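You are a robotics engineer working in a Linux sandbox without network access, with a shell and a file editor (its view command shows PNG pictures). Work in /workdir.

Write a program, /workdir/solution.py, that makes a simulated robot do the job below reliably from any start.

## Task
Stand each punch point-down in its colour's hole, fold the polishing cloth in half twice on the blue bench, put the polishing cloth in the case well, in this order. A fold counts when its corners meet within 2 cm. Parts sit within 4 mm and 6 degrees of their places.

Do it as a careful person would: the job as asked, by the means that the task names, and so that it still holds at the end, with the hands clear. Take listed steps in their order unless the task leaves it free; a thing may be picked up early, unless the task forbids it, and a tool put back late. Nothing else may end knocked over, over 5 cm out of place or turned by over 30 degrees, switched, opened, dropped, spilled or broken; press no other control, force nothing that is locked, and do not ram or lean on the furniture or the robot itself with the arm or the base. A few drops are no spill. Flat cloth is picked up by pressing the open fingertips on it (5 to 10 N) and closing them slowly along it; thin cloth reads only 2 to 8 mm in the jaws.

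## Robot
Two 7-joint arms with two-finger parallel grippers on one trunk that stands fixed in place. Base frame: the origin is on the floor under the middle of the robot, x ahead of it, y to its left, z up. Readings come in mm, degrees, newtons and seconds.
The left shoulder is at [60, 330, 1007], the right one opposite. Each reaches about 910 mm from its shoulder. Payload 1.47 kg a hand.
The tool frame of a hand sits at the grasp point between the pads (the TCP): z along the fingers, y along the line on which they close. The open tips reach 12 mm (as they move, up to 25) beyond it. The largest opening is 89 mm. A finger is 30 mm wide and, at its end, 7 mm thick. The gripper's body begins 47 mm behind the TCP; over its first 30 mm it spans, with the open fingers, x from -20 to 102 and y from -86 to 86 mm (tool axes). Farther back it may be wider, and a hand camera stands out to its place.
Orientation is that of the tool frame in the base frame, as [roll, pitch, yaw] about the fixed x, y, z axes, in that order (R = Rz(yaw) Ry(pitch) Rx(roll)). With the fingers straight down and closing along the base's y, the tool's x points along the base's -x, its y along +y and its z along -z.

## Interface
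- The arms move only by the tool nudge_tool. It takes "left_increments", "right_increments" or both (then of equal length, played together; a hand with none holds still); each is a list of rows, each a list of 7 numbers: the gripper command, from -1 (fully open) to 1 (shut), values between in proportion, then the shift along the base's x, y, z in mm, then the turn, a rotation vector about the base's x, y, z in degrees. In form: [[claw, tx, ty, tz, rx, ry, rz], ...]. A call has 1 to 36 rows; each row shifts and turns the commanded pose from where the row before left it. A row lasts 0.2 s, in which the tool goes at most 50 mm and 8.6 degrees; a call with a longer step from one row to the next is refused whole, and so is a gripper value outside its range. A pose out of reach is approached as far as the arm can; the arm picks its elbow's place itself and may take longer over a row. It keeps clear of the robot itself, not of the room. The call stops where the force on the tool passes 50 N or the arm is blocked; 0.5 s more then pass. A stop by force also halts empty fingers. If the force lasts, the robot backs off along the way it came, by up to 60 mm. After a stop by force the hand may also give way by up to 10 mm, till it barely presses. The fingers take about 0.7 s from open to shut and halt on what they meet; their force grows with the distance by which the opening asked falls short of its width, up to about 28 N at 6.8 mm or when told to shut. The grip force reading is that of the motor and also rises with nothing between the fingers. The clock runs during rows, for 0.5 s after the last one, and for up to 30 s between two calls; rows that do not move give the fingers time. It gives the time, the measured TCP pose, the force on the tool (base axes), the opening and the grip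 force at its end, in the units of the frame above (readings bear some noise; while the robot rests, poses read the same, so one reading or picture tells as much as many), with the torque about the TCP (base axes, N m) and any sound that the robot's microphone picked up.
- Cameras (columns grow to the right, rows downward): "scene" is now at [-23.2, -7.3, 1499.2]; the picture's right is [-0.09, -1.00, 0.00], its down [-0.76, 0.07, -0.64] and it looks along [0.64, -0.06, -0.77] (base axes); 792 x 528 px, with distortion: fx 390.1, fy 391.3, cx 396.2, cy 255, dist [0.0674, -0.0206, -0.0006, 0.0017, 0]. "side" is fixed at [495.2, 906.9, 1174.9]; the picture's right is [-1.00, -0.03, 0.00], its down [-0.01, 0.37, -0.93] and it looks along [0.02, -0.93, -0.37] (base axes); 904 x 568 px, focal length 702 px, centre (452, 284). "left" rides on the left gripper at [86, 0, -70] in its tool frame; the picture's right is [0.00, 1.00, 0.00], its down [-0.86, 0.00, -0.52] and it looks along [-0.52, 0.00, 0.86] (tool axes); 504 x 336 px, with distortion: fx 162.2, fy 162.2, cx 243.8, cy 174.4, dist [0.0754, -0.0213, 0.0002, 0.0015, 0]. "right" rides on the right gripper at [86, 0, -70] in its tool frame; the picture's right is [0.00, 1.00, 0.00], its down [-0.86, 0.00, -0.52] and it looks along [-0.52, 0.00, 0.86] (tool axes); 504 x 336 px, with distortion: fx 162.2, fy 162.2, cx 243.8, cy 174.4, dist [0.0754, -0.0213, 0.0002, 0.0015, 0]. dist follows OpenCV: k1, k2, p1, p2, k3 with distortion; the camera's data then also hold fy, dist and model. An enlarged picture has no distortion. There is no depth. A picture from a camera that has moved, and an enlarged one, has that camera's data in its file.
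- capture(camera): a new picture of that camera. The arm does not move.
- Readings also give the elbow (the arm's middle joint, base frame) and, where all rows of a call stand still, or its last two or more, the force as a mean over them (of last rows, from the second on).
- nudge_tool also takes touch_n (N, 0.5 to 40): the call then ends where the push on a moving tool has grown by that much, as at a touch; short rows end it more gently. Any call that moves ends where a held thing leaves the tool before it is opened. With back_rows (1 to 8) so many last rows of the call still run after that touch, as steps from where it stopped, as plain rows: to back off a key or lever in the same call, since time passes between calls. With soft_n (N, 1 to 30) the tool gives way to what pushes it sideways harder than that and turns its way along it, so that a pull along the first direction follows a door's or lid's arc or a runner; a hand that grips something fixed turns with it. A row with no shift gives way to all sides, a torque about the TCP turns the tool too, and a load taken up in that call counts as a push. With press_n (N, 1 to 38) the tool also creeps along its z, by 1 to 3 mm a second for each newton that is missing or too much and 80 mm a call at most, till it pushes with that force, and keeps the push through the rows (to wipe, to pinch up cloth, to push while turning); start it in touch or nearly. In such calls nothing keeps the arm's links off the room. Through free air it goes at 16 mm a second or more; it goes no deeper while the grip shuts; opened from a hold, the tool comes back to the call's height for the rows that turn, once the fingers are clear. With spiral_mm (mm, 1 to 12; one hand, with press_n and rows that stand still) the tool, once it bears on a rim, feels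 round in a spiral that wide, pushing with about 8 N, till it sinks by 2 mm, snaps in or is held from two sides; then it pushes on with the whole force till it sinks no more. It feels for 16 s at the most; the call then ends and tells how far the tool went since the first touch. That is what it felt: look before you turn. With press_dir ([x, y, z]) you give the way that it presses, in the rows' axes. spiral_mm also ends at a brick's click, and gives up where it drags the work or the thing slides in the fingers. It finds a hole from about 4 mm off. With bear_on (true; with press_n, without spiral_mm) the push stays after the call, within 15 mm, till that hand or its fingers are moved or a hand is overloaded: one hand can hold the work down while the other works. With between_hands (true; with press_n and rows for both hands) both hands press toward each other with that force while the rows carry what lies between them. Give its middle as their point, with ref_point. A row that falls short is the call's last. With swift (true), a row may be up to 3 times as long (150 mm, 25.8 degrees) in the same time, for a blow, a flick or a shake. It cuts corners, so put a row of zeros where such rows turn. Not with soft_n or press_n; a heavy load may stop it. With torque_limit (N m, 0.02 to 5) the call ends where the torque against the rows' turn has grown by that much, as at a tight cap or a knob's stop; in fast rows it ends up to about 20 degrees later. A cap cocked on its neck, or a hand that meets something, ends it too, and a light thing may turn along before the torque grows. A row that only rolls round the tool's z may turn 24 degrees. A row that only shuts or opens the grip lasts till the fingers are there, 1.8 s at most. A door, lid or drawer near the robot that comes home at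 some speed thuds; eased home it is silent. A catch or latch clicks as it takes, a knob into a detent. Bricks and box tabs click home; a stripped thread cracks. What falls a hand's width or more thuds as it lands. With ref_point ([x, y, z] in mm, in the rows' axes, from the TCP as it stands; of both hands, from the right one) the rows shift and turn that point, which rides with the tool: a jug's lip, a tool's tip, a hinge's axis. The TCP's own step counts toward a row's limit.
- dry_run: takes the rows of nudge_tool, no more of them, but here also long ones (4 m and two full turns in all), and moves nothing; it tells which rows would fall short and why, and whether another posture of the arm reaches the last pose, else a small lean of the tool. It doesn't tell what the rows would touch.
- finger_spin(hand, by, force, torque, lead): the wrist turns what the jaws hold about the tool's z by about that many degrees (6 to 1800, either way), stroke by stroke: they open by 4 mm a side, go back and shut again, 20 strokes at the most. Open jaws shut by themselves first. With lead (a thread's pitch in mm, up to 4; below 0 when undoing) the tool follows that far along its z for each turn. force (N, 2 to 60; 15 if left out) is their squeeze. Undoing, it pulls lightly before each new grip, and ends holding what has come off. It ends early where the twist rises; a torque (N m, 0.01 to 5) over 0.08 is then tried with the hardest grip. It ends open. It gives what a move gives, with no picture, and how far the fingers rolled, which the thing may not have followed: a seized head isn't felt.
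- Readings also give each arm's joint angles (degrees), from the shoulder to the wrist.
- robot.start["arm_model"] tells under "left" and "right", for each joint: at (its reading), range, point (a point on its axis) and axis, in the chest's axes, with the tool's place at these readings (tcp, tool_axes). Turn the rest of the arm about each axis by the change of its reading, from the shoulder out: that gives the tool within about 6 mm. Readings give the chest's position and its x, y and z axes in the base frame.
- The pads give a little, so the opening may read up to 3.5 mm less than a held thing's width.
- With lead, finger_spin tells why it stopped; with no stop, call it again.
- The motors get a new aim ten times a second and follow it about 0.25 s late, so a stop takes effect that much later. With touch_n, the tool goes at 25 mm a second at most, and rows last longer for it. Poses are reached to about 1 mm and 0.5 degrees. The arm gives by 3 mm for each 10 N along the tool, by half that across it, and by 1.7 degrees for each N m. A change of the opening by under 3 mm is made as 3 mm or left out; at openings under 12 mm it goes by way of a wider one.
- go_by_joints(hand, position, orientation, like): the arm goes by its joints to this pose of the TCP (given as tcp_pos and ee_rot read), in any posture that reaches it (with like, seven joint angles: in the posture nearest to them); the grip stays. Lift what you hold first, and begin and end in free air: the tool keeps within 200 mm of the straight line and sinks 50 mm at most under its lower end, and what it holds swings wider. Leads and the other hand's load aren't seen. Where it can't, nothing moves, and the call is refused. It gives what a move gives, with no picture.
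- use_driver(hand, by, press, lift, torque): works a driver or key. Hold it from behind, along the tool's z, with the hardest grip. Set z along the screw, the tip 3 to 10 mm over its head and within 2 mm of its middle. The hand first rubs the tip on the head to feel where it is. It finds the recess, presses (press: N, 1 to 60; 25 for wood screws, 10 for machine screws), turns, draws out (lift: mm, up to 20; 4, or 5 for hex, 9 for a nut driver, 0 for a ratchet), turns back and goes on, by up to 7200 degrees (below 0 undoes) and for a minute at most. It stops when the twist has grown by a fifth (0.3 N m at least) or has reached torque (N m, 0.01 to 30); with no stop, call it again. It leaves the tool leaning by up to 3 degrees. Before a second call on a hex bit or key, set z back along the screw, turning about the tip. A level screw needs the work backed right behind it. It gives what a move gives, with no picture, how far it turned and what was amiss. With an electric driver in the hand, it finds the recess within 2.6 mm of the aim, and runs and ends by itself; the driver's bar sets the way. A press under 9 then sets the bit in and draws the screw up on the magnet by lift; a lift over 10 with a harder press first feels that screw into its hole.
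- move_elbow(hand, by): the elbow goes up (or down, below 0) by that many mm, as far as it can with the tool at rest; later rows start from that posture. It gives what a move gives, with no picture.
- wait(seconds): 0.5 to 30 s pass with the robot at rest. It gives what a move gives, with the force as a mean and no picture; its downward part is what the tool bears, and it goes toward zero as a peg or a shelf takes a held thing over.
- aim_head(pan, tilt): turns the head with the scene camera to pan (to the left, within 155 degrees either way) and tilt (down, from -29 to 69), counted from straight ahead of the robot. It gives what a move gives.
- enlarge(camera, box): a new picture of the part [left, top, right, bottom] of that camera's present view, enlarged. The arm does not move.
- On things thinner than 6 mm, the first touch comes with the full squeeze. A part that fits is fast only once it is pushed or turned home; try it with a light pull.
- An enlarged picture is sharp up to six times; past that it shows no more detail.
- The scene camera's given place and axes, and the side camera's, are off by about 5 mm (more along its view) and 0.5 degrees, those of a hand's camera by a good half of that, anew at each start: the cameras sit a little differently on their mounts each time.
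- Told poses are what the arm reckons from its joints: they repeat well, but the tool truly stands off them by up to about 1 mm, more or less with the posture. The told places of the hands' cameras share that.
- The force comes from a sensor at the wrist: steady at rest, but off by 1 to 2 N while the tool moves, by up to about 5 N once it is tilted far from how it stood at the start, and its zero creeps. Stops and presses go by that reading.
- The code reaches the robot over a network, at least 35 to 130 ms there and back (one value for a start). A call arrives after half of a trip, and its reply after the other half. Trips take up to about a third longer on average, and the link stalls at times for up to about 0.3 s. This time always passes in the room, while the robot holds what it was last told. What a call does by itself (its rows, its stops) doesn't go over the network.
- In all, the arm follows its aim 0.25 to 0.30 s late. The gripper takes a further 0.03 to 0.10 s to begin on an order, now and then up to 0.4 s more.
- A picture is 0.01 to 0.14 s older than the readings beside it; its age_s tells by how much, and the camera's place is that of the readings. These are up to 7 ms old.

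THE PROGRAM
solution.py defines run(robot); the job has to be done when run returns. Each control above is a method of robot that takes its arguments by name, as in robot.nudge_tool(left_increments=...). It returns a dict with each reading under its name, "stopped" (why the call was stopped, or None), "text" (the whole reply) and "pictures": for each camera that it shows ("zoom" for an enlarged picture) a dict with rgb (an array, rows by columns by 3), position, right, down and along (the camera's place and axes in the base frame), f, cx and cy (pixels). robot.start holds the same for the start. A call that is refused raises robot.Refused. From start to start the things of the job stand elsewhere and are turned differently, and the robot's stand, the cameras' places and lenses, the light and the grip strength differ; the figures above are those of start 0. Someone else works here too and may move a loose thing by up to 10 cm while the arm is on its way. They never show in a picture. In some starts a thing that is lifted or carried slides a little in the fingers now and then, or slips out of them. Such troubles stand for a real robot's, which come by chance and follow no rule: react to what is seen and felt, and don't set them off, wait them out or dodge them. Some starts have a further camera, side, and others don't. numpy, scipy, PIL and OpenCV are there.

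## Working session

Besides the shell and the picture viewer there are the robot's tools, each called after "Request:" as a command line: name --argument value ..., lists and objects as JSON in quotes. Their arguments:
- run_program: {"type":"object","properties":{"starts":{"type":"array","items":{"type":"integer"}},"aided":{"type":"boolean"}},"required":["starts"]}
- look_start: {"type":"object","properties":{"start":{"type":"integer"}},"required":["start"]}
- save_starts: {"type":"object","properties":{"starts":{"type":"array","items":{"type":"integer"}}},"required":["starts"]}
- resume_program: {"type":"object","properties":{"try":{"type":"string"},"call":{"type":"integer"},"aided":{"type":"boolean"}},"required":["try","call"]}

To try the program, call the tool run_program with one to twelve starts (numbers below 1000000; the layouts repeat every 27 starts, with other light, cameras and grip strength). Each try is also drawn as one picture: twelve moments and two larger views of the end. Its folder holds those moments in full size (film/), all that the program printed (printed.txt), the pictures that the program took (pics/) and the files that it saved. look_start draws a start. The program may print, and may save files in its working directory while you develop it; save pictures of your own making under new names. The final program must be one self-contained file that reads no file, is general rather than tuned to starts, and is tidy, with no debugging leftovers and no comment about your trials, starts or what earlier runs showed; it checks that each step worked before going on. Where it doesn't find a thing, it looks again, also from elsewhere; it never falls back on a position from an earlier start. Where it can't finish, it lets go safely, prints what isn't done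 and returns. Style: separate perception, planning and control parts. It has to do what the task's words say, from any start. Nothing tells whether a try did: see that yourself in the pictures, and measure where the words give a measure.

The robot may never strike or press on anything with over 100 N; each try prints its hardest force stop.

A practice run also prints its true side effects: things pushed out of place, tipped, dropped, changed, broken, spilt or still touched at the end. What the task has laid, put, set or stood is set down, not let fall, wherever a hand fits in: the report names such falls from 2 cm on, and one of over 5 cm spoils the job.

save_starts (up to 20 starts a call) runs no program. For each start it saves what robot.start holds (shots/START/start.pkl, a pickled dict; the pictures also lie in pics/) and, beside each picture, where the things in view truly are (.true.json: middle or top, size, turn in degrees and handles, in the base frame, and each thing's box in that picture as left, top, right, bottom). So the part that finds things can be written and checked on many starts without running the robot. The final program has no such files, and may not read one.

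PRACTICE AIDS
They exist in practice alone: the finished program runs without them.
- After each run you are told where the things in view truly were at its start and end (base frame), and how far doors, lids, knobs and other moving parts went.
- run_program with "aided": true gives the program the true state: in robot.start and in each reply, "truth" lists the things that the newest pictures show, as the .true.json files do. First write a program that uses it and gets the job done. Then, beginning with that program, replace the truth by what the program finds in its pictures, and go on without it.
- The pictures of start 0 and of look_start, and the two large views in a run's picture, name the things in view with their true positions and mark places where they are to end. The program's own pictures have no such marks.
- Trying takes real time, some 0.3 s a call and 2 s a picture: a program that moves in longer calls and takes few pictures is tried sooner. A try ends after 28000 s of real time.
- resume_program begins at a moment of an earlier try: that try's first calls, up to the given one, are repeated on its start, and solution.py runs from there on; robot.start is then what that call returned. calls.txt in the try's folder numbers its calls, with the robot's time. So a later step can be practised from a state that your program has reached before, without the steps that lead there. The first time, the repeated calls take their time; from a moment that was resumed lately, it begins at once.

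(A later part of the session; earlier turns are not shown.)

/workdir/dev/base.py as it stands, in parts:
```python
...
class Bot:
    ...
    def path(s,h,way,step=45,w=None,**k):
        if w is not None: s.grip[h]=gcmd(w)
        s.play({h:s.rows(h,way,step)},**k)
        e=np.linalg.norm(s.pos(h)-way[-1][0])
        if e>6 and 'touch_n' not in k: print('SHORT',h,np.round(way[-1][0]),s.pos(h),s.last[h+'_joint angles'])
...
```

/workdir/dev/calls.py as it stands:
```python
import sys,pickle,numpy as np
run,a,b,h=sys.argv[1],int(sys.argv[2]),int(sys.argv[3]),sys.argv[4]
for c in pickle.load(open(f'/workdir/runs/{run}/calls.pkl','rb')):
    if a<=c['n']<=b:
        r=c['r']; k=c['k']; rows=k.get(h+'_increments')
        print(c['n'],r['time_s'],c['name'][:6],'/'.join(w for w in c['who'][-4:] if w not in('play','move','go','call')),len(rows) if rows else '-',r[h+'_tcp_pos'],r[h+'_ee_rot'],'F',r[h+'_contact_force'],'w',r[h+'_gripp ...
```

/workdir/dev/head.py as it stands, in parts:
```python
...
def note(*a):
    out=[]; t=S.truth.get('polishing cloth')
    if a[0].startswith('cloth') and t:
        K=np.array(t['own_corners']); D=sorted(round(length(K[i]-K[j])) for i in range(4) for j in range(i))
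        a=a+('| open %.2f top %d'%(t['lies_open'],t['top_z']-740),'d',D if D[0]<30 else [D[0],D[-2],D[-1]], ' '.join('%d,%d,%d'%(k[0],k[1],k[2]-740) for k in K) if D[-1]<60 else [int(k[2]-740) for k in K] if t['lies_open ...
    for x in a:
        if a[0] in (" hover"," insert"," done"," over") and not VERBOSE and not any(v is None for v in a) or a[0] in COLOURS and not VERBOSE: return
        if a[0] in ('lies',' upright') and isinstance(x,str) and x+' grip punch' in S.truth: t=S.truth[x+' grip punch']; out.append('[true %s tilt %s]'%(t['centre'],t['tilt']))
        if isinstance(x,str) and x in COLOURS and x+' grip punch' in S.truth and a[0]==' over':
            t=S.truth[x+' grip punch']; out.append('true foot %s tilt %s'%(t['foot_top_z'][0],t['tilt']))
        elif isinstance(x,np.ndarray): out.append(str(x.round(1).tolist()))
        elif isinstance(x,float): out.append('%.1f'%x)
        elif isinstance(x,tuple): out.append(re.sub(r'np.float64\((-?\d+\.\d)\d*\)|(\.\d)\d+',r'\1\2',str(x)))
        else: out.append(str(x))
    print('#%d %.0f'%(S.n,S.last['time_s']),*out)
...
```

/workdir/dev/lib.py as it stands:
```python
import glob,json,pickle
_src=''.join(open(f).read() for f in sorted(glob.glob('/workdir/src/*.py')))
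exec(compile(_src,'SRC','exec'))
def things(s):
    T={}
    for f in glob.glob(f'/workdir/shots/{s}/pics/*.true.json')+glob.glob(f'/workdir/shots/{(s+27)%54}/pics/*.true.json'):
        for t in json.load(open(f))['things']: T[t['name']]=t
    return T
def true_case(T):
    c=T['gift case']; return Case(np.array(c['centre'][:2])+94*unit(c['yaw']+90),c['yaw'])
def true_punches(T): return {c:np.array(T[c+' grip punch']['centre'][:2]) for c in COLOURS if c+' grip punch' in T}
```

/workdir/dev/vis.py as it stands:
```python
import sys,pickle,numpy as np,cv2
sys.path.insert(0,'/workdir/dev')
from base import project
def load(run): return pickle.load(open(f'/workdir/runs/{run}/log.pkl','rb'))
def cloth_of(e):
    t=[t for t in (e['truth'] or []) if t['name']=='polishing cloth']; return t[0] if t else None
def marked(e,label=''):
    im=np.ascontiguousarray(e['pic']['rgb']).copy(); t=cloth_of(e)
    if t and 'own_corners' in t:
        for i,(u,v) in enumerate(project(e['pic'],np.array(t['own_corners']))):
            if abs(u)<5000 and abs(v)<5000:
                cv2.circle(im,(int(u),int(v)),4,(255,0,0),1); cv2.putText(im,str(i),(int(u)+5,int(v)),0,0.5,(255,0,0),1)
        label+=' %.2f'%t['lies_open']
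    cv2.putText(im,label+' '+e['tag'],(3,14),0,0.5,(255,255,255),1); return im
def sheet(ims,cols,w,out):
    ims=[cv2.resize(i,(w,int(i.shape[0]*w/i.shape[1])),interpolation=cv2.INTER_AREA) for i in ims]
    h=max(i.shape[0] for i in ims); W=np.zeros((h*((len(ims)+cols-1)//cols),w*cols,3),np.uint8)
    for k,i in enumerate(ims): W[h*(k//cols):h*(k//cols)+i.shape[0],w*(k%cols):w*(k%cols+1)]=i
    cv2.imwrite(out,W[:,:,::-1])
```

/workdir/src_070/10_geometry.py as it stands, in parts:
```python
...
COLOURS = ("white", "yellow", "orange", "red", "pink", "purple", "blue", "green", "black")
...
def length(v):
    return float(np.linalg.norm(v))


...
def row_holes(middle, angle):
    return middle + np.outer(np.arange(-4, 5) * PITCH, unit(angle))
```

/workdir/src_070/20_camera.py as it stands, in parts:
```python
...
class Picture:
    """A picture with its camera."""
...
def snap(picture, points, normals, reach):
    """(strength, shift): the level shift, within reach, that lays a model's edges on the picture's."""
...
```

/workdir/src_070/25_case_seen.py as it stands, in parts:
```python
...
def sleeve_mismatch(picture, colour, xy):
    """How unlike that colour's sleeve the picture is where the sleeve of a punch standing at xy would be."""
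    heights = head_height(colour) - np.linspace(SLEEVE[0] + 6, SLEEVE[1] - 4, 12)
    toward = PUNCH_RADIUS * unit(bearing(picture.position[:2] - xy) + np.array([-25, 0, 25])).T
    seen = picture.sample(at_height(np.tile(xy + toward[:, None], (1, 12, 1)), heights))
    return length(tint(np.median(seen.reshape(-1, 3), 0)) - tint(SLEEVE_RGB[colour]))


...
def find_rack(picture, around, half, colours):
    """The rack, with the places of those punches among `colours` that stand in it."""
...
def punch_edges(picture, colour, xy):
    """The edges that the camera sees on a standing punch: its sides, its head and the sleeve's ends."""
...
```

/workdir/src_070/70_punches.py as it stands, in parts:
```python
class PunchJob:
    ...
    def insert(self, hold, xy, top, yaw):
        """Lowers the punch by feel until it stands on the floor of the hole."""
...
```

```bash
cd /workdir; cat src/25_case_seen.py; cat src/52_plan_punch.py; cat src/50_plan_reach.py
```

```text
def unlike_bench(rgb):
    """0 on the blue bench, rising to 1 on grey and on warm colours."""
    r, _, b = np.moveaxis(cv2.GaussianBlur(rgb, (0, 0), 0.8), -1, 0)
    blueness = (b - r) / (b + r + 30)
    typical = np.percentile(blueness[b > 0], 80) if (b > 0).any() else 0
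    return np.where(b > 0, np.clip((typical - blueness) / 0.18, 0, 1), 1).astype(np.float32)


RING_RGB = {"white": (200, 192, 186), "yellow": (205, 162, 85), "orange": (208, 112, 55), "red": (175, 55, 38),
            "pink": (200, 140, 152), "purple": (100, 70, 132), "blue": (50, 95, 158), "green": (62, 128, 62),
            "black": (50, 45, 42)}
SLEEVE_RGB = {"white": (160, 155, 147), "yellow": (130, 92, 5), "orange": (168, 68, 3), "red": (110, 8, 4),
              "pink": (172, 102, 124), "purple": (46, 28, 68), "blue": (6, 55, 108), "green": (11, 87, 34),
              "black": (15, 14, 14)}
WOOD_RGB = (112, 74, 50)


def tint(rgb):
    """A colour as a point that shade and glare move little: its hue, and a share of its brightness."""
    hue, saturation, value = cv2.cvtColor(np.float32([[rgb]]) + 4, cv2.COLOR_RGB2HSV)[0, 0]
    return np.r_[1.5 * unit(hue) * np.clip((saturation - 0.15) / 0.35, 0, 1), 0.4 * np.log(value)]


def ring_mismatch(picture, colour, xy):
    """How unlike that colour's ring the picture is round a hole at xy."""
    seen = picture.sample(circle(xy, np.mean(Case.RING), HOLE_TOP, 24)[None])
    return length(tint(np.median(seen[0], 0)) - tint(RING_RGB[colour]))


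def shows_ring(picture, colour, xy):
    """Whether the ring at xy is more like that colour's than like any other."""
    return colour == min(COLOURS, key=lambda other: ring_mismatch(picture, other, xy))


def case_pattern(cell):
    grid = pattern_grid(Case.HALF_LENGTH, Case.BAR_HALF_WIDTH - 2, cell / 3)
    pattern = np.full(grid.shape[:2] + (3,), WOOD_RGB, np.float32)
    for colour in COLOURS:
        radius = np.linalg.norm(grid - Case([0, 0], 0).hole(colour), axis=-1)
        pattern[radius < Case.RING[1]] = RING_RGB[colour]
        pattern[radius < Case.RING[0]] = (25, 15, 10)
    return cv2.resize(pattern, None, fx=1 / 3, fy=1 / 3, interpolation=cv2.INTER_AREA)


def rim_edges(xy, radii):
    """Points on circles round a hole, with the short normals across which to compare."""
    outward = circle([0, 0], 1, 0, 40)
    points = [at_height(xy, HOLE_TOP) + radius * outward for radius in radii]
    return np.concatenate(points), 0.7 * np.concatenate([outward] * len(radii))


def fit_edges(picture, points, normals, middle, angle, reach):
    """(strength, middle, angle) that lay the edges of a thing, given in its own frame, on those in the picture."""
    def placed(middle, angle):
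        R = turn("z", angle)
        return points @ R.T + at_height(middle, 0), normals @ R.T

    guesses = [(*snap(picture, *(a[::3] for a in placed(middle, angle + off)), reach), angle + off)
               for off in np.arange(-2, 2.1, 0.5)]
    _, shift, angle = max(guesses, key=lambda guess: guess[0])
    start = np.array([*(middle + shift), 2 * angle])
    fit = optimize.minimize(lambda p: -edge_strength(picture, *(a[None] for a in placed(p[:2], p[2] / 2)))[0],
                            start, method="Nelder-Mead", options=dict(
                                initial_simplex=start + np.vstack([np.zeros(3), 0.5 * np.eye(3)]), xatol=0.05))
    return -fit.fun, fit.x[:2], fit.x[2] / 2


def row_edges(radii):
    """The rims of a row of nine holes, in the row's own frame."""
    rims = [rim_edges([k * PITCH, 0], radii) for k in range(-4, 5)]
    return [np.concatenate(part) for part in zip(*rims)]


def is_wood(rgb):
    r, g, b = np.moveaxis(rgb, -1, 0)
    return (r > 1.22 * b + 2) & (r > 1.14 * g) & (b > 0.42 * g)


def spot_case(picture, around, half):
    """The case, roughly, from afar: a wooden oblong with the rings along one of its sides."""
    view = TopView(picture, around, half + 170, WELL_RIM, cell=5.0)
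    size = np.array([Case.HALF_LENGTH, (Case.BAR_HALF_WIDTH - Case.WELL_FRONT) / 2])
    pattern = oblong_pattern(size, 35, view.cell)
    wood = is_wood(cv2.blur(view.rgb, (2, 2))).astype(np.float32)
    fit, centre, angle = best_match(view, wood, pattern, np.arange(0, 180, 3), cv2.TM_CCOEFF)
    if fit < 0.4 * pattern.size * pattern.var():
        return None
    sides = [Case(centre + (size[1] - Case.BAR_HALF_WIDTH) * unit(own + 90), own) for own in (angle, angle + 180)]
    return max((match_rings(picture, side, 30, 6) for side in sides), key=lambda match: match[0])[1]


def match_rings(picture, guess, reach, swing):
    """(likeness, case) for the row of rings, within that reach and angle of the guess."""
    view = TopView(picture, guess.middle, Case.HALF_LENGTH + reach, HOLE_TOP, cell=3.0)
    likeness, *place = best_match(view, view.rgb, case_pattern(view.cell), guess.angle + np.arange(-swing, swing + 1, 2),
                                  within=reach)
    return likeness, Case(*place)


def find_case(picture, guess, reach):
    """The case, exactly, from a close look at its rings; None unless it lies near the guess.
    The rings' edges place the row, and their colours tell which hole is which."""
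    rough = match_rings(picture, guess, reach, 2 * int(reach / 8))[1]
    strength, middle, angle = fit_edges(picture, *row_edges(Case.RING), rough.middle, rough.angle, 6.0)
    case = min((Case(middle + k * PITCH * unit(angle), angle) for k in range(-2, 3)),
               key=lambda case: sum(ring_mismatch(picture, colour, case.hole(colour)) for colour in COLOURS))
    margins = case.place(pattern_grid(140, 17, 17)[:, ::2])
    wood = is_wood(picture.sample(at_height(margins, HOLE_TOP))).mean()
    return case if strength > 0.45 and wood > 0.5 else None


def ring_contrast(picture, colour, places):
    """0 to 1 for each place: how plainly the wood gives way to that colour at both edges of a ring round it."""
    own = np.sqrt(np.add(RING_RGB[colour], 12.0)) - np.sqrt(np.add(WOOD_RGB, 12.0))

    def shade(radius):
        seen = picture.sample(at_height(places, HOLE_TOP)[:, None] + circle([0, 0], radius, 0, 40))
        return np.sqrt(seen + 12) @ own / (own @ own)

    steps = [shade(radius + side) - shade(radius - side) for radius, side in zip(Case.RING, (0.8, -0.8))]
    return np.clip(2 * np.array(steps), 0, 1).mean((0, 2))


def find_hole(picture, colour, near, reach):
    """The middle of that colour's ring, if it lies within reach of `near`."""
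    places = near + pattern_grid(reach, reach, 0.5).reshape(-1, 2)
    contrast = ring_contrast(picture, colour, places)
    rough = places[np.argmax(contrast)]
    return rough + snap(picture, *rim_edges(rough, Case.RING), 0)[1] if contrast.max() > 0.45 else None


def mount_error(sightings):
    """How a hand's camera sits off its told place, from pictures of the rings taken in different poses.
    `sightings` pairs each picture with the case as found in it."""
    rings = [(picture, colour, at_height(xy, HOLE_TOP)) for picture, case in sightings for colour in COLOURS
             if (xy := find_hole(picture, colour, case.hole(colour), 2.0)) is not None]

    def misfit(p):
        true = Case(p[6:8], p[8])
        off = [picture.meet(seen, picture.shifted(p[:6]))[:2] - true.hole(colour) for picture, colour, seen in rings]
        return np.r_[np.ravel(off) / 0.8, p[:3] / 2.0, p[3:6] / 0.3]

    last = sightings[-1][1]
    fit = optimize.least_squares(misfit, [*np.zeros(6), *last.middle, last.angle], loss="soft_l1")
    return fit.x[:6], Case(fit.x[6:8], fit.x[8])


Rack = namedtuple("Rack", "middle angle punches")
RACK_HALF = np.array([150.0, 25.0])
RACK_HOLE_RADIUS = 7.8


def locate_rack(picture, around, half):
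    """(middle, angle) of the rack: the one long, narrow thing on the bench."""
    view = TopView(picture, around, half + 170, HOLE_TOP, 4.0)
    solid = cv2.morphologyEx(unlike_bench(view.rgb), cv2.MORPH_CLOSE, np.ones((5, 5)))
    narrow = cv2.morphologyEx(solid, cv2.MORPH_TOPHAT, cv2.getStructuringElement(cv2.MORPH_ELLIPSE, (29, 29)))
    narrow[np.linalg.norm(view.xy - around, axis=-1) > half + 150] = 0
    fit, middle, angle = best_match(view, narrow, oblong_pattern(RACK_HALF, 16, view.cell), np.arange(-90, 90, 3), cv2.TM_CCOEFF)
    if fit < 0.3 * 300 * 50 / view.cell ** 2 / 2:
        return None
    view = TopView(picture, middle, 200, HOLE_TOP, 1.0)
    return best_match(view, unlike_bench(view.rgb), oblong_pattern(RACK_HALF, 16, view.cell),
                      angle + np.arange(-6, 6.1, 0.5), cv2.TM_CCOEFF)[1:]


def sleeve_mismatch(picture, colour, xy):
    """How unlike that colour's sleeve the picture is where the sleeve of a punch standing at xy would be."""
    heights = head_height(colour) - np.linspace(SLEEVE[0] + 6, SLEEVE[1] - 4, 12)
    toward = PUNCH_RADIUS * unit(bearing(picture.position[:2] - xy) + np.array([-25, 0, 25])).T
    seen = picture.sample(at_height(np.tile(xy + toward[:, None], (1, 12, 1)), heights))
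    return length(tint(np.median(seen.reshape(-1, 3), 0)) - tint(SLEEVE_RGB[colour]))


def punches_in_holes(picture, colours, holes):
    """{colour: name} for those of the punches that stand in one of the holes, given as {name: xy}."""
    def doubt(colour, xy):
        strength, shift = snap(picture, *punch_edges(picture, colour, xy), 3.0)
        return sleeve_mismatch(picture, colour, xy + shift) + 2 * (1 - strength)

    doubts = np.array([[doubt(colour, xy) for xy in holes.values()] for colour in colours]).reshape(len(colours), len(holes))
    pairs = zip(*optimize.linear_sum_assignment(np.minimum(doubts, 1.4)))
    return {colours[i]: list(holes)[k] for i, k in pairs if doubts[i, k] < 1.4}


def find_rack(picture, around, half, colours):
    """The rack, with the places of those punches among `colours` that stand in it."""
    located = locate_rack(picture, around, half)
    if located is None:
        return None
    strength, middle, angle = fit_edges(picture, *row_edges([RACK_HOLE_RADIUS]), *located, 13.0)
    holes = dict(enumerate(row_holes(middle, angle)))
    punches = {colour: holes[k] for colour, k in punches_in_holes(picture, colours, holes).items()}
    return Rack(middle, angle, punches) if strength > 0.3 else None


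def punch_edges(picture, colour, xy):
    """The edges that the camera sees on a standing punch: its sides, its head and the sleeve's ends."""
    top, facing = head_height(colour), bearing(picture.position[:2] - xy)
    points, normals = [], []
    for side in (-1, 1):
        outward = np.r_[unit(facing + side * 86), 0]
        for drop in np.linspace(2, SLEEVE[1], 24):
            points.append(at_height(xy, top - drop) + (PUNCH_RADIUS + 0.1) * outward)
            normals.append(0.5 * outward)
    for outward in circle([0, 0], 1, 0, 32):
        points.append(at_height(xy, top) + HEAD_RADIUS * outward)
        normals.append(0.5 * outward)
    for drop, angle in product(SLEEVE, np.linspace(-65, 65, 12)):
        outward = np.r_[unit(facing + angle), 0]
        points.append(at_height(xy, top - drop) + PUNCH_RADIUS * outward)
        normals.append(0.5 * outward)
    return np.array(points), np.array(normals)


def find_punch(picture, colour, near, reach):
    """Where that colour's punch stands upright and fully down, if within reach of `near`."""
    strength, shift = snap(picture, *punch_edges(picture, colour, near), reach)
    return near + shift if strength > 0.5 and sleeve_mismatch(picture, colour, near + shift) < 1.6 else None


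FINGER_ROOM = 19.0          # opening with which the fingers pass along a punch
CARRY_HEIGHT = HOLE_TOP + 16


class Hold(namedtuple("Hold", "pitch offset depth inset", defaults=[0.0])):
    """How a punch sits between the pads: `depth` below its head, its axis passes `offset` from their
    middle and `inset` from their end; it hangs upright while the fingers lean by `pitch`."""

    def pose(self, xy, head_z, yaw):
        R = pointing_down(yaw, self.pitch)
        return Pose(at_height(xy, head_z - self.depth) - R @ [self.offset, 0, TIP - self.inset], R)

    def axis(self, pose):
        return (pose.p + pose.R @ [self.offset, 0, TIP - self.inset])[:2]


def best_yaw(hold, colour, xy, obstacles, yaws):
    """(clearance, yaw) for working at a hole with this hold; no yaw if it is out of reach."""
    raised = CARRY_HEIGHT + PUNCH_LENGTH[colour]
    choices = [(min(clearance(hold.pose(xy, head_height(colour), yaw), FINGER_ROOM, obstacles), 7.0)
                - 0.004 * abs(wrap(yaw - azimuth(RIGHT, xy))), yaw)
               for yaw in yaws if reachable(RIGHT, hold.pose(xy, raised, yaw))]
    return max(choices, default=(-np.inf, None))


def yaw_at_rack(hold, colour, rack, obstacles):
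    """The jaws close across the rack's row, or nearly so."""
    along = nearest(rack.angle, azimuth(RIGHT, rack.punches[colour]), 180)
    return best_yaw(hold, colour, rack.punches[colour], obstacles, along + np.arange(-20, 21, 10))


def yaw_at_case(hold, colour, case, obstacles):
    return best_yaw(hold, colour, case.hole(colour), obstacles, case.angle + np.arange(0, 360, 7.5))


def plan_hold(colour, rack, case, obstacles):
    """The deepest and most upright hold that reaches both holes and clears the other punches."""
    best_value, best = -np.inf, None
    for pitch in range(0, 56, 5):
        for offset, depth in product((0, -6, -11), (34, 28, 23, 19, 16)):
            hold = Hold(pitch, offset, depth)
            merit = 0.12 * depth + 0.06 * offset - 0.03 * pitch
            if merit + 5 <= best_value or offset + depth * np.sin(np.radians(pitch)) > 16:
                continue
            free = min(yaw_at_rack(hold, colour, rack, obstacles)[0], yaw_at_case(hold, colour, case, obstacles)[0], 5)
            if free + merit > best_value:
                best_value, best = free + merit, hold
    return best


def carry_route(start, goal, rows, standing):
    """Waypoints that take a hanging punch round the standing ones. `rows` holds (middle, angle) of
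    the rack's and the case's row of holes."""
    nodes = [start, goal]
    for end, (middle, angle) in zip((start, goal), rows):
        nodes += [end + side * 45 * unit(angle + 90) for side in (-1, 1)]
        nodes += [middle + along * unit(angle) + across * unit(angle + 90)
                  for along, across in product((-170, 170), (-45, 45))]
    farthest = max(length(end - SHOULDER[RIGHT][:2]) for end in (start, goal)) + 20
    nodes = np.array([node for node in nodes if length(node - SHOULDER[RIGHT][:2]) < farthest])
    cost = np.zeros((len(nodes),) * 2)
    for i, k in combinations(range(len(nodes)), 2):
        line = np.linspace(nodes[i], nodes[k], 80)
        gap = min((np.linalg.norm(line - xy, axis=1).min() for xy in standing), default=np.inf)
        cost[i, k] = length(nodes[i] - nodes[k]) + 20 + 200 * max(0, 29 - gap)
    previous = dijkstra(cost, directed=False, indices=1, return_predecessors=True)[1]
    route = [previous[0]]
    while route[-1] != 1:
        route.append(previous[route[-1]])
    return nodes[route]


def spot_for_look(hold, hole, yaw, standing):
    """Where the punch is to hang while the camera looks at its hole. A steeply leaning hand would hide
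    the ring, so it draws back if no other punch is in the way."""
    line = np.linspace(hole, hole - 50 * unit(yaw), 10)
    free = all(np.linalg.norm(line - xy, axis=1).min() > 27 for xy in standing)
    return line[-1] if hold.pitch > 27 and free else hole


def side_views(case):
    """Poses of the right hand whose camera sees the case's row of holes from a side, clear of the fingers."""
    poses = []
    for side, (yaw, pitch) in product((-90, 90), ((0, -10), (180, 45))):
        R = pointing_down(case.angle + side + yaw, pitch)
        camera = at_height(case.middle + 150 * unit(case.angle + side), HOLE_TOP + 285)
        pose = drawn_in(RIGHT, Pose(camera - R @ CAMERA_IN_TOOL, R))
        along, across = np.abs(case.local(pose.p + R @ CAMERA_IN_TOOL))
        if along < 130 and across > 110 and reachable(RIGHT, pose):
            poses.append((along + abs(wrap(yaw_of(R) - azimuth(RIGHT, pose.p))), pose))
    return [pose for _, pose in sorted(poses, key=lambda choice: choice[0])]


# ----------------------------------------------------------------------------------------------
# Planning: places in, poses out
# ----------------------------------------------------------------------------------------------

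WRIST_REACH = 618.0


def wrist_of(hand, pose):
    """Where the forearm ends at this pose."""
    along = pose.R[:, 2]
    to_flange = pose.p - 247 * along - SHOULDER[hand]
    across = to_flange - along * (to_flange @ along)
    return SHOULDER[hand] + to_flange - 76 * across / length(across)


def stretch(hand, pose):
    """Distance from the shoulder to the wrist that this pose asks for."""
    return length(wrist_of(hand, pose) - SHOULDER[hand])


def reachable(hand, pose, margin=0.0, most_swivel=150.0):
    swivel = abs(wrap(yaw_of(pose.R) - azimuth(hand, pose.p)))
    return stretch(hand, pose) < WRIST_REACH - margin and swivel < most_swivel


def hand_boxes(opening):
    """The gripper as boxes (low, high) in the tool frame; it is the same on both sides of y = 0."""
    tip, gap = tip_reach(opening), opening / 2
    boxes = [((-15.5, gap, tip - far), (15.5, gap + 7 + 0.4 * far, tip - near))
             for near, far in ((0, 8), (8, 16), (16, 26), (26, 40), (40, 72))]
    boxes += [((-20, 0, -77), (20, gap + 44, -47)),      # knuckles
              ((20, 0, -100), (102, 48, -47)),           # camera
              ((-42, 0, -250), (42, 64, -77)),           # housing
              ((-80, 0, -165), (0, 35, -95))]            # connector
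    return np.array(boxes, float)


def clearance(pose, opening, points):
    """Least distance from the gripper to the points."""
    if len(points) == 0:
        return np.inf
    local = (points - pose.p) @ pose.R
    local[:, 1] = np.abs(local[:, 1])
    boxes = hand_boxes(opening)[:, None]
    outside = np.maximum(np.maximum(boxes[:, :, 0] - local, local - boxes[:, :, 1]), 0)
    return float(np.sqrt((outside ** 2).sum(-1).min()))


def punch_points(standing):
    """Points on the surface of standing punches, given as {colour: xy}."""
    rings = [circle(xy, PUNCH_RADIUS + 0.3, head_height(colour) - drop)
             for colour, xy in standing.items() for drop in (0, 7, 15, 30, 50)]
    return np.concatenate(rings) if rings else np.empty((0, 3))


def drawn_in(hand, pose):
    """The pose, moved toward the arm if it is out of reach."""
    inward = -at_height(unit(azimuth(hand, pose.p)), 0)
    for _ in range(40):
        if stretch(hand, pose) < WRIST_REACH - 10:
            break
        pose = Pose(pose.p + 10 * inward, pose.R)
    return pose


def viewpoint(hand, target, distance, yaw, pitch):
    """A pose whose camera looks at the target from that distance, as nearly as the reach allows."""
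    R = pointing_down(yaw, pitch)
    return drawn_in(hand, Pose(np.asarray(target, float) - R @ (distance * CAMERA_AXIS + CAMERA_IN_TOOL), R))
```

```bash
cd /workdir; python dev/calls.py 071_start173 80 98 right; python - <<'E'
import sys; sys.path.insert(0,'dev')
from lib import *
from vis import load,sheet
L=load('071_start173'); ims=[]
for e in L:
    if 84<=e['n']<=97 or e['n']==33:
        im=np.ascontiguousarray(e['pic']['rgb']).copy(); cv2.putText(im,'%d %s'%(e['n'],e['tag']),(5,20),0,0.7,(255,255,255),2); ims.append(im)
        for t in e['truth'] or []:
            if t['name'].startswith('pink'): print(e['n'],t['centre'],t['tilt'],t.get('foot_top_z'))
sheet(ims,3,560,'v/a.png')
E
```

```text
80 135.2 nudge_ insert 1 [731.5, 33.3, 932.3] [-179.9, -25.2, 3.6] F [-0.3, 0.2, -1.1] w 11.7 27.7 
81 138.7 nudge_ insert 2 [732.7, 33.5, 866.7] [-179.9, -25.1, 3.1] F [-2.3, -0.5, 3.1] w 11.7 28.2 
82 140.1 nudge_ transfer/place/jaws 1 [732.7, 33.5, 866.6] [-179.9, -25.1, 3.1] F [-0.4, -0.1, -0.2] w 18.9 0.0 
83 141.2 nudge_ place 2 [732.4, 32.0, 922.3] [179.9, -24.6, 3.8] F [-0.3, -0.1, -0.4] w 18.9 0.0 
85 145.0 nudge_ travel 10 [623.4, -301.2, 914.9] [179.8, -25.0, 11.2] F [-0.4, 0.1, 0.0] w 30.0 0.0 
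87 147.8 nudge_ pick 2 [623.3, -302.4, 864.9] [179.8, -25.0, 11.1] F [-0.5, 0.0, 0.1] w 30.0 0.2 
88 149.1 nudge_ transfer/pick/jaws 1 [623.3, -302.3, 865.0] [-179.7, -25.2, 10.9] F [-0.8, 0.3, -0.2] w 12.0 27.8 
89 150.5 nudge_ pick 3 [623.6, -302.9, 938.5] [179.9, -25.0, 11.7] F [-0.5, -0.1, 0.0] w 0.0 22.9 stopped in row 3 (right hand): the held thing left
90 153.8 nudge_ travel 13 [494.2, -262.1, 1014.7] [180.0, 0.2, 101.5] F [-0.4, 0.0, 0.1] w 88.8 0.0 
92 158.1 nudge_ travel 10 [613.7, -116.9, 1034.8] [-179.8, -15.1, 24.3] F [-0.5, -0.1, -0.1] w 88.8 0.1 
94 160.6 nudge_ travel 7 [660.9, -106.8, 977.4] [179.6, -45.2, 71.2] F [-0.9, 0.0, 0.6] w 88.8 0.1 
96 167.1 nudge_ travel 24 [644.3, -32.0, 1032.0] [179.8, 10.2, -109.5] F [-0.4, 0.1, 0.1] w 88.8 0.0 
98 171.0 nudge_ travel 15 [577.1, -304.6, 1052.3] [-179.9, -15.0, 2.9] F [-0.4, 0.1, -0.2] w 88.8 0.0 
33 [628.0, -300.0, 810.0] 0 [746.0, 874.0]
84 [628.0, -300.0, 810.0] 0 [746.0, 874.0]
86 [628.0, -300.0, 810.0] 0 [746.0, 874.0]
91 [628.0, -300.0, 810.0] 0 [746.0, 874.0]
93 [628.0, -300.0, 810.0] 0 [746.0, 874.0]
95 [628.0, -300.0, 810.0] 0 [746.0, 874.0]
97 [628.0, -300.0, 810.0] 0 [746.0, 874.0]
```

View /workdir/v/a.png

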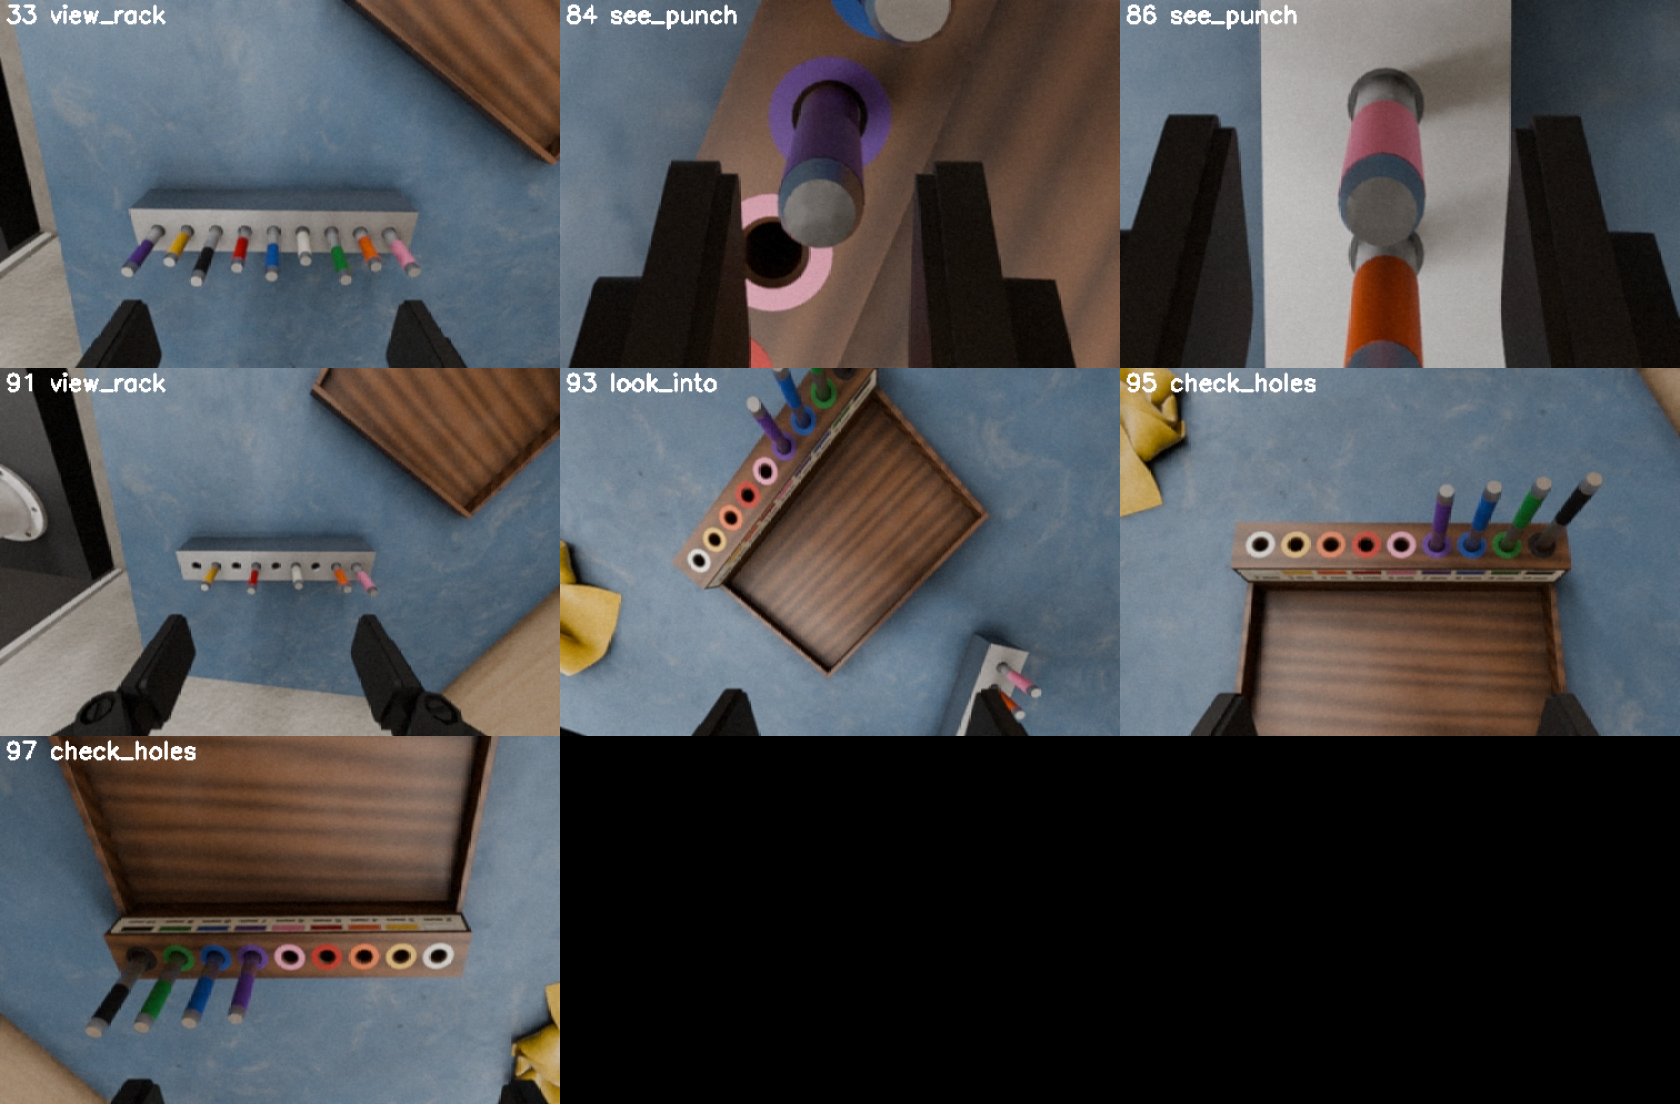

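```bash
cd /workdir; cat > dev/racks.py <<'E'
import sys,glob,os; sys.path.insert(0,'dev')
from lib import *
from vis import load,sheet
def doubt(picture,colour,xy):
    strength, shift = snap(picture, *punch_edges(picture, colour, xy), 3.0)
    return sleeve_mismatch(picture, colour, xy + shift), strength
def one(r):
    out=[]
    for e in load(r):
        if e['tag']!='view_rack' or not e['truth']: continue
        T={t['name']:t for t in e['truth']}; p=Picture(e['pic']); P=true_punches(T)
        k=T.get('tempering block')
        if not k: continue
        rack=find_rack(p,np.array(k['centre'][:2]),50,[])
        if rack is None: out.append((r,e['n'],'norack')); continue
        H=row_holes(rack.middle,rack.angle); own={}; empty=[]
        for xy in H:
            c=[c for c in P if length(P[c]-xy)<10 and T[c+' grip punch']['tilt']<10]
            if c: own[c[0]]=doubt(p,c[0],xy)
            else: empty.append(min((m+2*(1-s),c,s) for c in COLOURS for m,s in [doubt(p,c,xy)]))
        w=max(own,key=lambda c:own[c][0]+2*(1-own[c][1]),default=None)
        out.append((r,e['n'],'f %.0f'%p.focal[0],w,w and '%.2f (m %.2f s %.2f)'%(own[w][0]+2*(1-own[w][1]),*own[w]),'min s %.2f'%min([s for _,s in own.values()],default=1),'empty',empty and '%.2f %s s %.2f'%min(empty)))
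    return out
if __name__=='__main__':
    from multiprocessing import Pool
    runs=sorted(os.path.basename(p) for p in glob.glob('runs/071*')+glob.glob('runs/064*')+glob.glob('runs/057*')+glob.glob('runs/055*')+glob.glob('runs/056*'))
    for o in sum(Pool(2).map(one,runs),[]): print(*o)
E
python dev/racks.py
```

```text
055_start55 19 f 266 pink 1.06 (m 0.23 s 0.58) min s 0.58 empty 2.51 white s 0.06
055_start57 19 f 266 pink 1.02 (m 0.09 s 0.54) min s 0.54 empty []
055_start64 19 f 276 pink 0.62 (m 0.07 s 0.72) min s 0.72 empty []
056_start56 51 f 263 pink 0.95 (m 0.21 s 0.63) min s 0.63 empty []
056_start56 59 f 178 pink 1.25 (m 0.21 s 0.48) min s 0.48 empty 1.60 white s 0.21
056_start56 163 f 175 pink 1.20 (m 0.23 s 0.51) min s 0.51 empty 1.69 white s 0.18
056_start56 183 f 178 pink 1.23 (m 0.20 s 0.48) min s 0.48 empty 1.57 white s 0.22
056_start56 289 f 175 pink 1.23 (m 0.21 s 0.49) min s 0.49 empty 1.56 white s 0.23
056_start56 297 f 178 pink 1.14 (m 0.21 s 0.54) min s 0.54 empty 1.58 white s 0.22
056_start56 313 f 178 pink 1.14 (m 0.21 s 0.53) min s 0.53 empty 1.63 white s 0.20
056_start56 369 f 177 None None min s 1.00 empty 1.49 white s 0.26
056_start56 415 f 177 None None min s 1.00 empty 1.46 white s 0.27
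056_start58 33 f 263 pink 1.00 (m 0.24 s 0.62) min s 0.62 empty []
056_start58 41 f 178 pink 1.34 (m 0.29 s 0.48) min s 0.48 empty 1.57 white s 0.24
056_start58 102 f 177 pink 1.29 (m 0.32 s 0.51) min s 0.51 empty []
056_start58 146 f 178 pink 1.23 (m 0.30 s 0.53) min s 0.53 empty 1.59 white s 0.20
056_start58 190 f 183 pink 1.20 (m 0.25 s 0.53) min s 0.53 empty 1.51 white s 0.25
056_start58 208 f 177 pink 1.23 (m 0.28 s 0.52) min s 0.52 empty 1.53 white s 0.24
056_start58 284 f 176 pink 1.26 (m 0.29 s 0.52) min s 0.52 empty 1.51 white s 0.26
056_start58 316 f 178 white 0.83 (m 0.06 s 0.62) min s 0.62 empty 1.50 white s 0.26
056_start58 343 f 179 orange 1.00 (m 0.03 s 0.52) min s 0.52 empty 1.55 white s 0.25
056_start58 375 f 176 None None min s 1.00 empty 1.51 white s 0.25
056_start58 433 f 179 white 0.75 (m 0.05 s 0.65) min s 0.65 empty 1.49 white s 0.26
056_start63 33 f 266 pink 0.68 (m 0.04 s 0.68) min s 0.68 empty []
056_start63 41 f 181 pink 0.83 (m 0.05 s 0.61) min s 0.61 empty 1.57 white s 0.24
056_start63 115 f 181 pink 0.87 (m 0.09 s 0.61) min s 0.61 empty []
056_start63 183 f 180 orange 0.77 (m 0.05 s 0.64) min s 0.64 empty 1.65 white s 0.19
056_start63 210 f 182 orange 0.72 (m 0.03 s 0.65) min s 0.65 empty 1.59 white s 0.21
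056_start63 230 f 182 yellow 0.68 (m 0.06 s 0.69) min s 0.68 empty 1.55 white s 0.23
056_start63 257 f 181 yellow 0.65 (m 0.04 s 0.69) min s 0.69 empty 1.48 white s 0.28
056_start63 289 f 181 None None min s 1.00 empty 1.59 white s 0.22
056_start63 376 f 182 white 0.57 (m 0.01 s 0.72) min s 0.72 empty 1.49 white s 0.27
057_start88 33 f 268 pink 1.18 (m 0.22 s 0.52) min s 0.52 empty []
057_start88 52 f 183 pink 1.38 (m 0.20 s 0.41) min s 0.41 empty 1.69 white s 0.16
057_start88 170 f 183 None None min s 1.00 empty 1.64 white s 0.19
057_start88 214 f 182 orange 0.81 (m 0.04 s 0.62) min s 0.62 empty 1.59 white s 0.25
057_start88 221 f 183 orange 0.89 (m 0.05 s 0.58) min s 0.58 empty 1.46 white s 0.27
057_start88 228 f 182 orange 0.84 (m 0.02 s 0.59) min s 0.59 empty 1.65 white s 0.18
057_start88 235 f 181 orange 0.95 (m 0.03 s 0.54) min s 0.54 empty 1.64 white s 0.18
057_start93 33 f 269 pink 1.14 (m 0.14 s 0.50) min s 0.50 empty []
057_start99 33 f 267 pink 1.22 (m 0.16 s 0.47) min s 0.47 empty []
057_start99 110 f 178 white 1.24 (m 0.02 s 0.39) min s 0.39 empty 1.61 white s 0.21
064_start108 33 f 257 pink 0.92 (m 0.09 s 0.59) min s 0.59 empty []
064_start108 206 f 171 None None min s 1.00 empty 1.54 white s 0.24
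064_start108 212 f 178 None None min s 1.00 empty 1.51 white s 0.27
064_start117 33 f 266 pink 0.95 (m 0.19 s 0.62) min s 0.62 empty []
064_start117 124 f 182 white 0.95 (m 0.13 s 0.59) min s 0.59 empty 1.47 white s 0.28
064_start119 33 f 269 pink 1.21 (m 0.27 s 0.53) min s 0.53 empty []
064_start119 61 f 186 pink 1.33 (m 0.25 s 0.46) min s 0.46 empty 1.69 white s 0.18
064_start119 165 f 184 None None min s 1.00 empty 1.51 white s 0.25
064_start121 33 f 274 green 0.79 (m 0.15 s 0.68) min s 0.68 empty []
064_start121 86 f 188 pink 0.93 (m 0.10 s 0.58) min s 0.58 empty 1.58 white s 0.23
064_start122 33 f 287 pink 0.71 (m 0.07 s 0.68) min s 0.65 empty []
064_start133 33 f 266 pink 1.15 (m 0.34 s 0.59) min s 0.59 empty []
064_start133 100 f 178 white 0.97 (m 0.10 s 0.57) min s 0.57 empty 1.69 white s 0.16
071_start139 33 f 265 pink 0.98 (m 0.33 s 0.68) min s 0.68 empty []
071_start160 33 f 264 pink 1.04 (m 0.41 s 0.69) min s 0.69 empty []
071_start160 117 f 178 orange 0.81 (m 0.11 s 0.65) min s 0.65 empty 1.58 white s 0.22
071_start162 33 f 265 pink 0.83 (m 0.05 s 0.61) min s 0.61 empty []
071_start162 112 f 172 orange 0.96 (m 0.03 s 0.53) min s 0.53 empty 1.53 white s 0.25
071_start173 33 f 266 pink 1.27 (m 0.19 s 0.46) min s 0.46 empty []
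071_start173 91 f 183 pink 1.51 (m 0.19 s 0.34) min s 0.34 empty 1.55 white s 0.23
071_start180 51 f 263 pink 1.30 (m 0.31 s 0.51) min s 0.51 empty []
071_start185 33 f 281 pink 0.95 (m 0.15 s 0.60) min s 0.60 empty []
071_start185 40 f 197 pink 1.19 (m 0.16 s 0.49) min s 0.49 empty []
071_start185 71 f 195 pink 1.18 (m 0.15 s 0.48) min s 0.48 empty 1.62 white s 0.20
071_start185 124 f 195 orange 0.95 (m 0.03 s 0.54) min s 0.54 empty 1.65 white s 0.20
071_start185 129 f 196 orange 0.97 (m 0.03 s 0.53) min s 0.53 empty 1.65 white s 0.20
```

```bash
cd /workdir; cat > dev/racks2.py <<'E'
import sys,glob,os; sys.path.insert(0,'dev')
from lib import *
from vis import load,sheet
from racks import doubt
def one(r):
    out=[]
    for e in load(r):
        if e['tag'] not in('view_rack','check_holes') or not e['truth']: continue
        T={t['name']:t for t in e['truth']}; p=Picture(e['pic']); P=true_punches(T)
        if e['tag']=='view_rack':
            k=T.get('tempering block')
            if not k: continue
            H=row_holes(np.array(k['centre'][:2]),k['yaw'])
        else:
            if 'gift case' not in T or not r.startswith('071'): continue
            c=true_case(T); H=row_holes(c.middle,c.angle)
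        for xy in H:
            c=[c for c in P if length(P[c]-xy)<10]
            if c and T[c[0]+' grip punch']['tilt']>10: continue
            for col in COLOURS:
                out.append((e['tag'],col,'own' if c==[col] else 'other' if c else 'empty',*doubt(p,col,xy)))
    return out
if __name__=='__main__':
    from multiprocessing import Pool
    runs=sorted(os.path.basename(p) for p in glob.glob('runs/071*')+glob.glob('runs/064*')+glob.glob('runs/057*')+glob.glob('runs/056*'))
    R=sum(Pool(2).map(one,runs),[]); pickle.dump(R,open('v/racks.pkl','wb'))
E
python dev/racks2.py; python - <<'E'
import pickle,numpy as np
R=pickle.load(open('/workdir/v/racks.pkl','rb'))
for tag in ('view_rack','check_holes'):
  for w in (1,2):
    print(tag,'weight',w)
    for c in ("white", "yellow", "orange", "red", "pink", "purple", "blue", "green", "black"):
        D={k:np.array([w*x[3]+2*(1-x[4]) for x in R if x[0]==tag and x[1]==c and x[2]==k] or [np.nan]) for k in('own','other','empty')}
        print('  %-7s own max %.2f  empty min %.2f  other min %.2f'%(c,D['own'].max(),D['empty'].min(),D['other'].min()), ' own s min %.2f'%min([x[4] for x in R if x[0]==tag and x[1]==c and x[2]=='own'],default=1))
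E
```

```text
view_rack weight 1
  white   own max 1.28  empty min 1.44  other min 0.66  own s min 0.36
  yellow  own max 1.20  empty min 2.87  other min 0.86  own s min 0.45
  orange  own max 1.22  empty min 2.90  other min 0.68  own s min 0.40
  red     own max 1.13  empty min 3.02  other min 0.99  own s min 0.49
  pink    own max 1.52  empty min 2.68  other min 0.84  own s min 0.34
  purple  own max 1.28  empty min 3.08  other min 1.88  own s min 0.43
  blue    own max 1.12  empty min 2.46  other min 1.61  own s min 0.47
  green   own max 1.42  empty min 3.08  other min 1.74  own s min 0.34
  black   own max 1.06  empty min 2.41  other min 1.89  own s min 0.54
view_rack weight 2
  white   own max 1.28  empty min 1.46  other min 0.72  own s min 0.36
  yellow  own max 1.30  empty min 4.03  other min 1.31  own s min 0.45
  orange  own max 1.24  empty min 4.05  other min 1.11  own s min 0.40
  red     own max 1.24  empty min 4.21  other min 1.58  own s min 0.49
  pink    own max 1.87  empty min 3.62  other min 1.50  own s min 0.34
  purple  own max 1.42  empty min 4.39  other min 3.29  own s min 0.43
  blue    own max 1.18  empty min 3.05  other min 2.90  own s min 0.47
  green   own max 1.72  empty min 4.47  other min 3.33  own s min 0.34
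  black   own max 1.20  empty min 2.97  other min 2.82  own s min 0.54
check_holes weight 1
  white   own max nan  empty min 1.59  other min 1.50  own s min 1.00
  yellow  own max nan  empty min 2.14  other min 1.79  own s min 1.00
  orange  own max nan  empty min 1.88  other min 1.97  own s min 1.00
  red     own max nan  empty min 2.24  other min 1.96  own s min 1.00
  pink    own max nan  empty min 2.42  other min 1.93  own s min 1.00
  purple  own max 0.82  empty min 3.08  other min 2.18  own s min 0.61
  blue    own max 0.70  empty min 2.73  other min 2.16  own s min 0.70
  green   own max 0.91  empty min 3.16  other min 2.30  own s min 0.64
  black   own max 0.73  empty min 2.62  other min 2.16  own s min 0.67
check_holes weight 2
  white   own max nan  empty min 1.76  other min 2.00  own s min 1.00
  yellow  own max nan  empty min 2.74  other min 2.58  own s min 1.00
  orange  own max nan  empty min 2.20  other min 2.99  own s min 1.00
  red     own max nan  empty min 2.75  other min 3.01  own s min 1.00
  pink    own max nan  empty min 3.13  other min 3.03  own s min 1.00
  purple  own max 0.88  empty min 4.41  other min 3.56  own s min 0.61
  blue    own max 0.80  empty min 3.73  other min 3.67  own s min 0.70
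  green   own max 1.11  empty min 4.58  other min 4.00  own s min 0.64
  black   own max 0.80  empty min 3.44  other min 3.75  own s min 0.67
```

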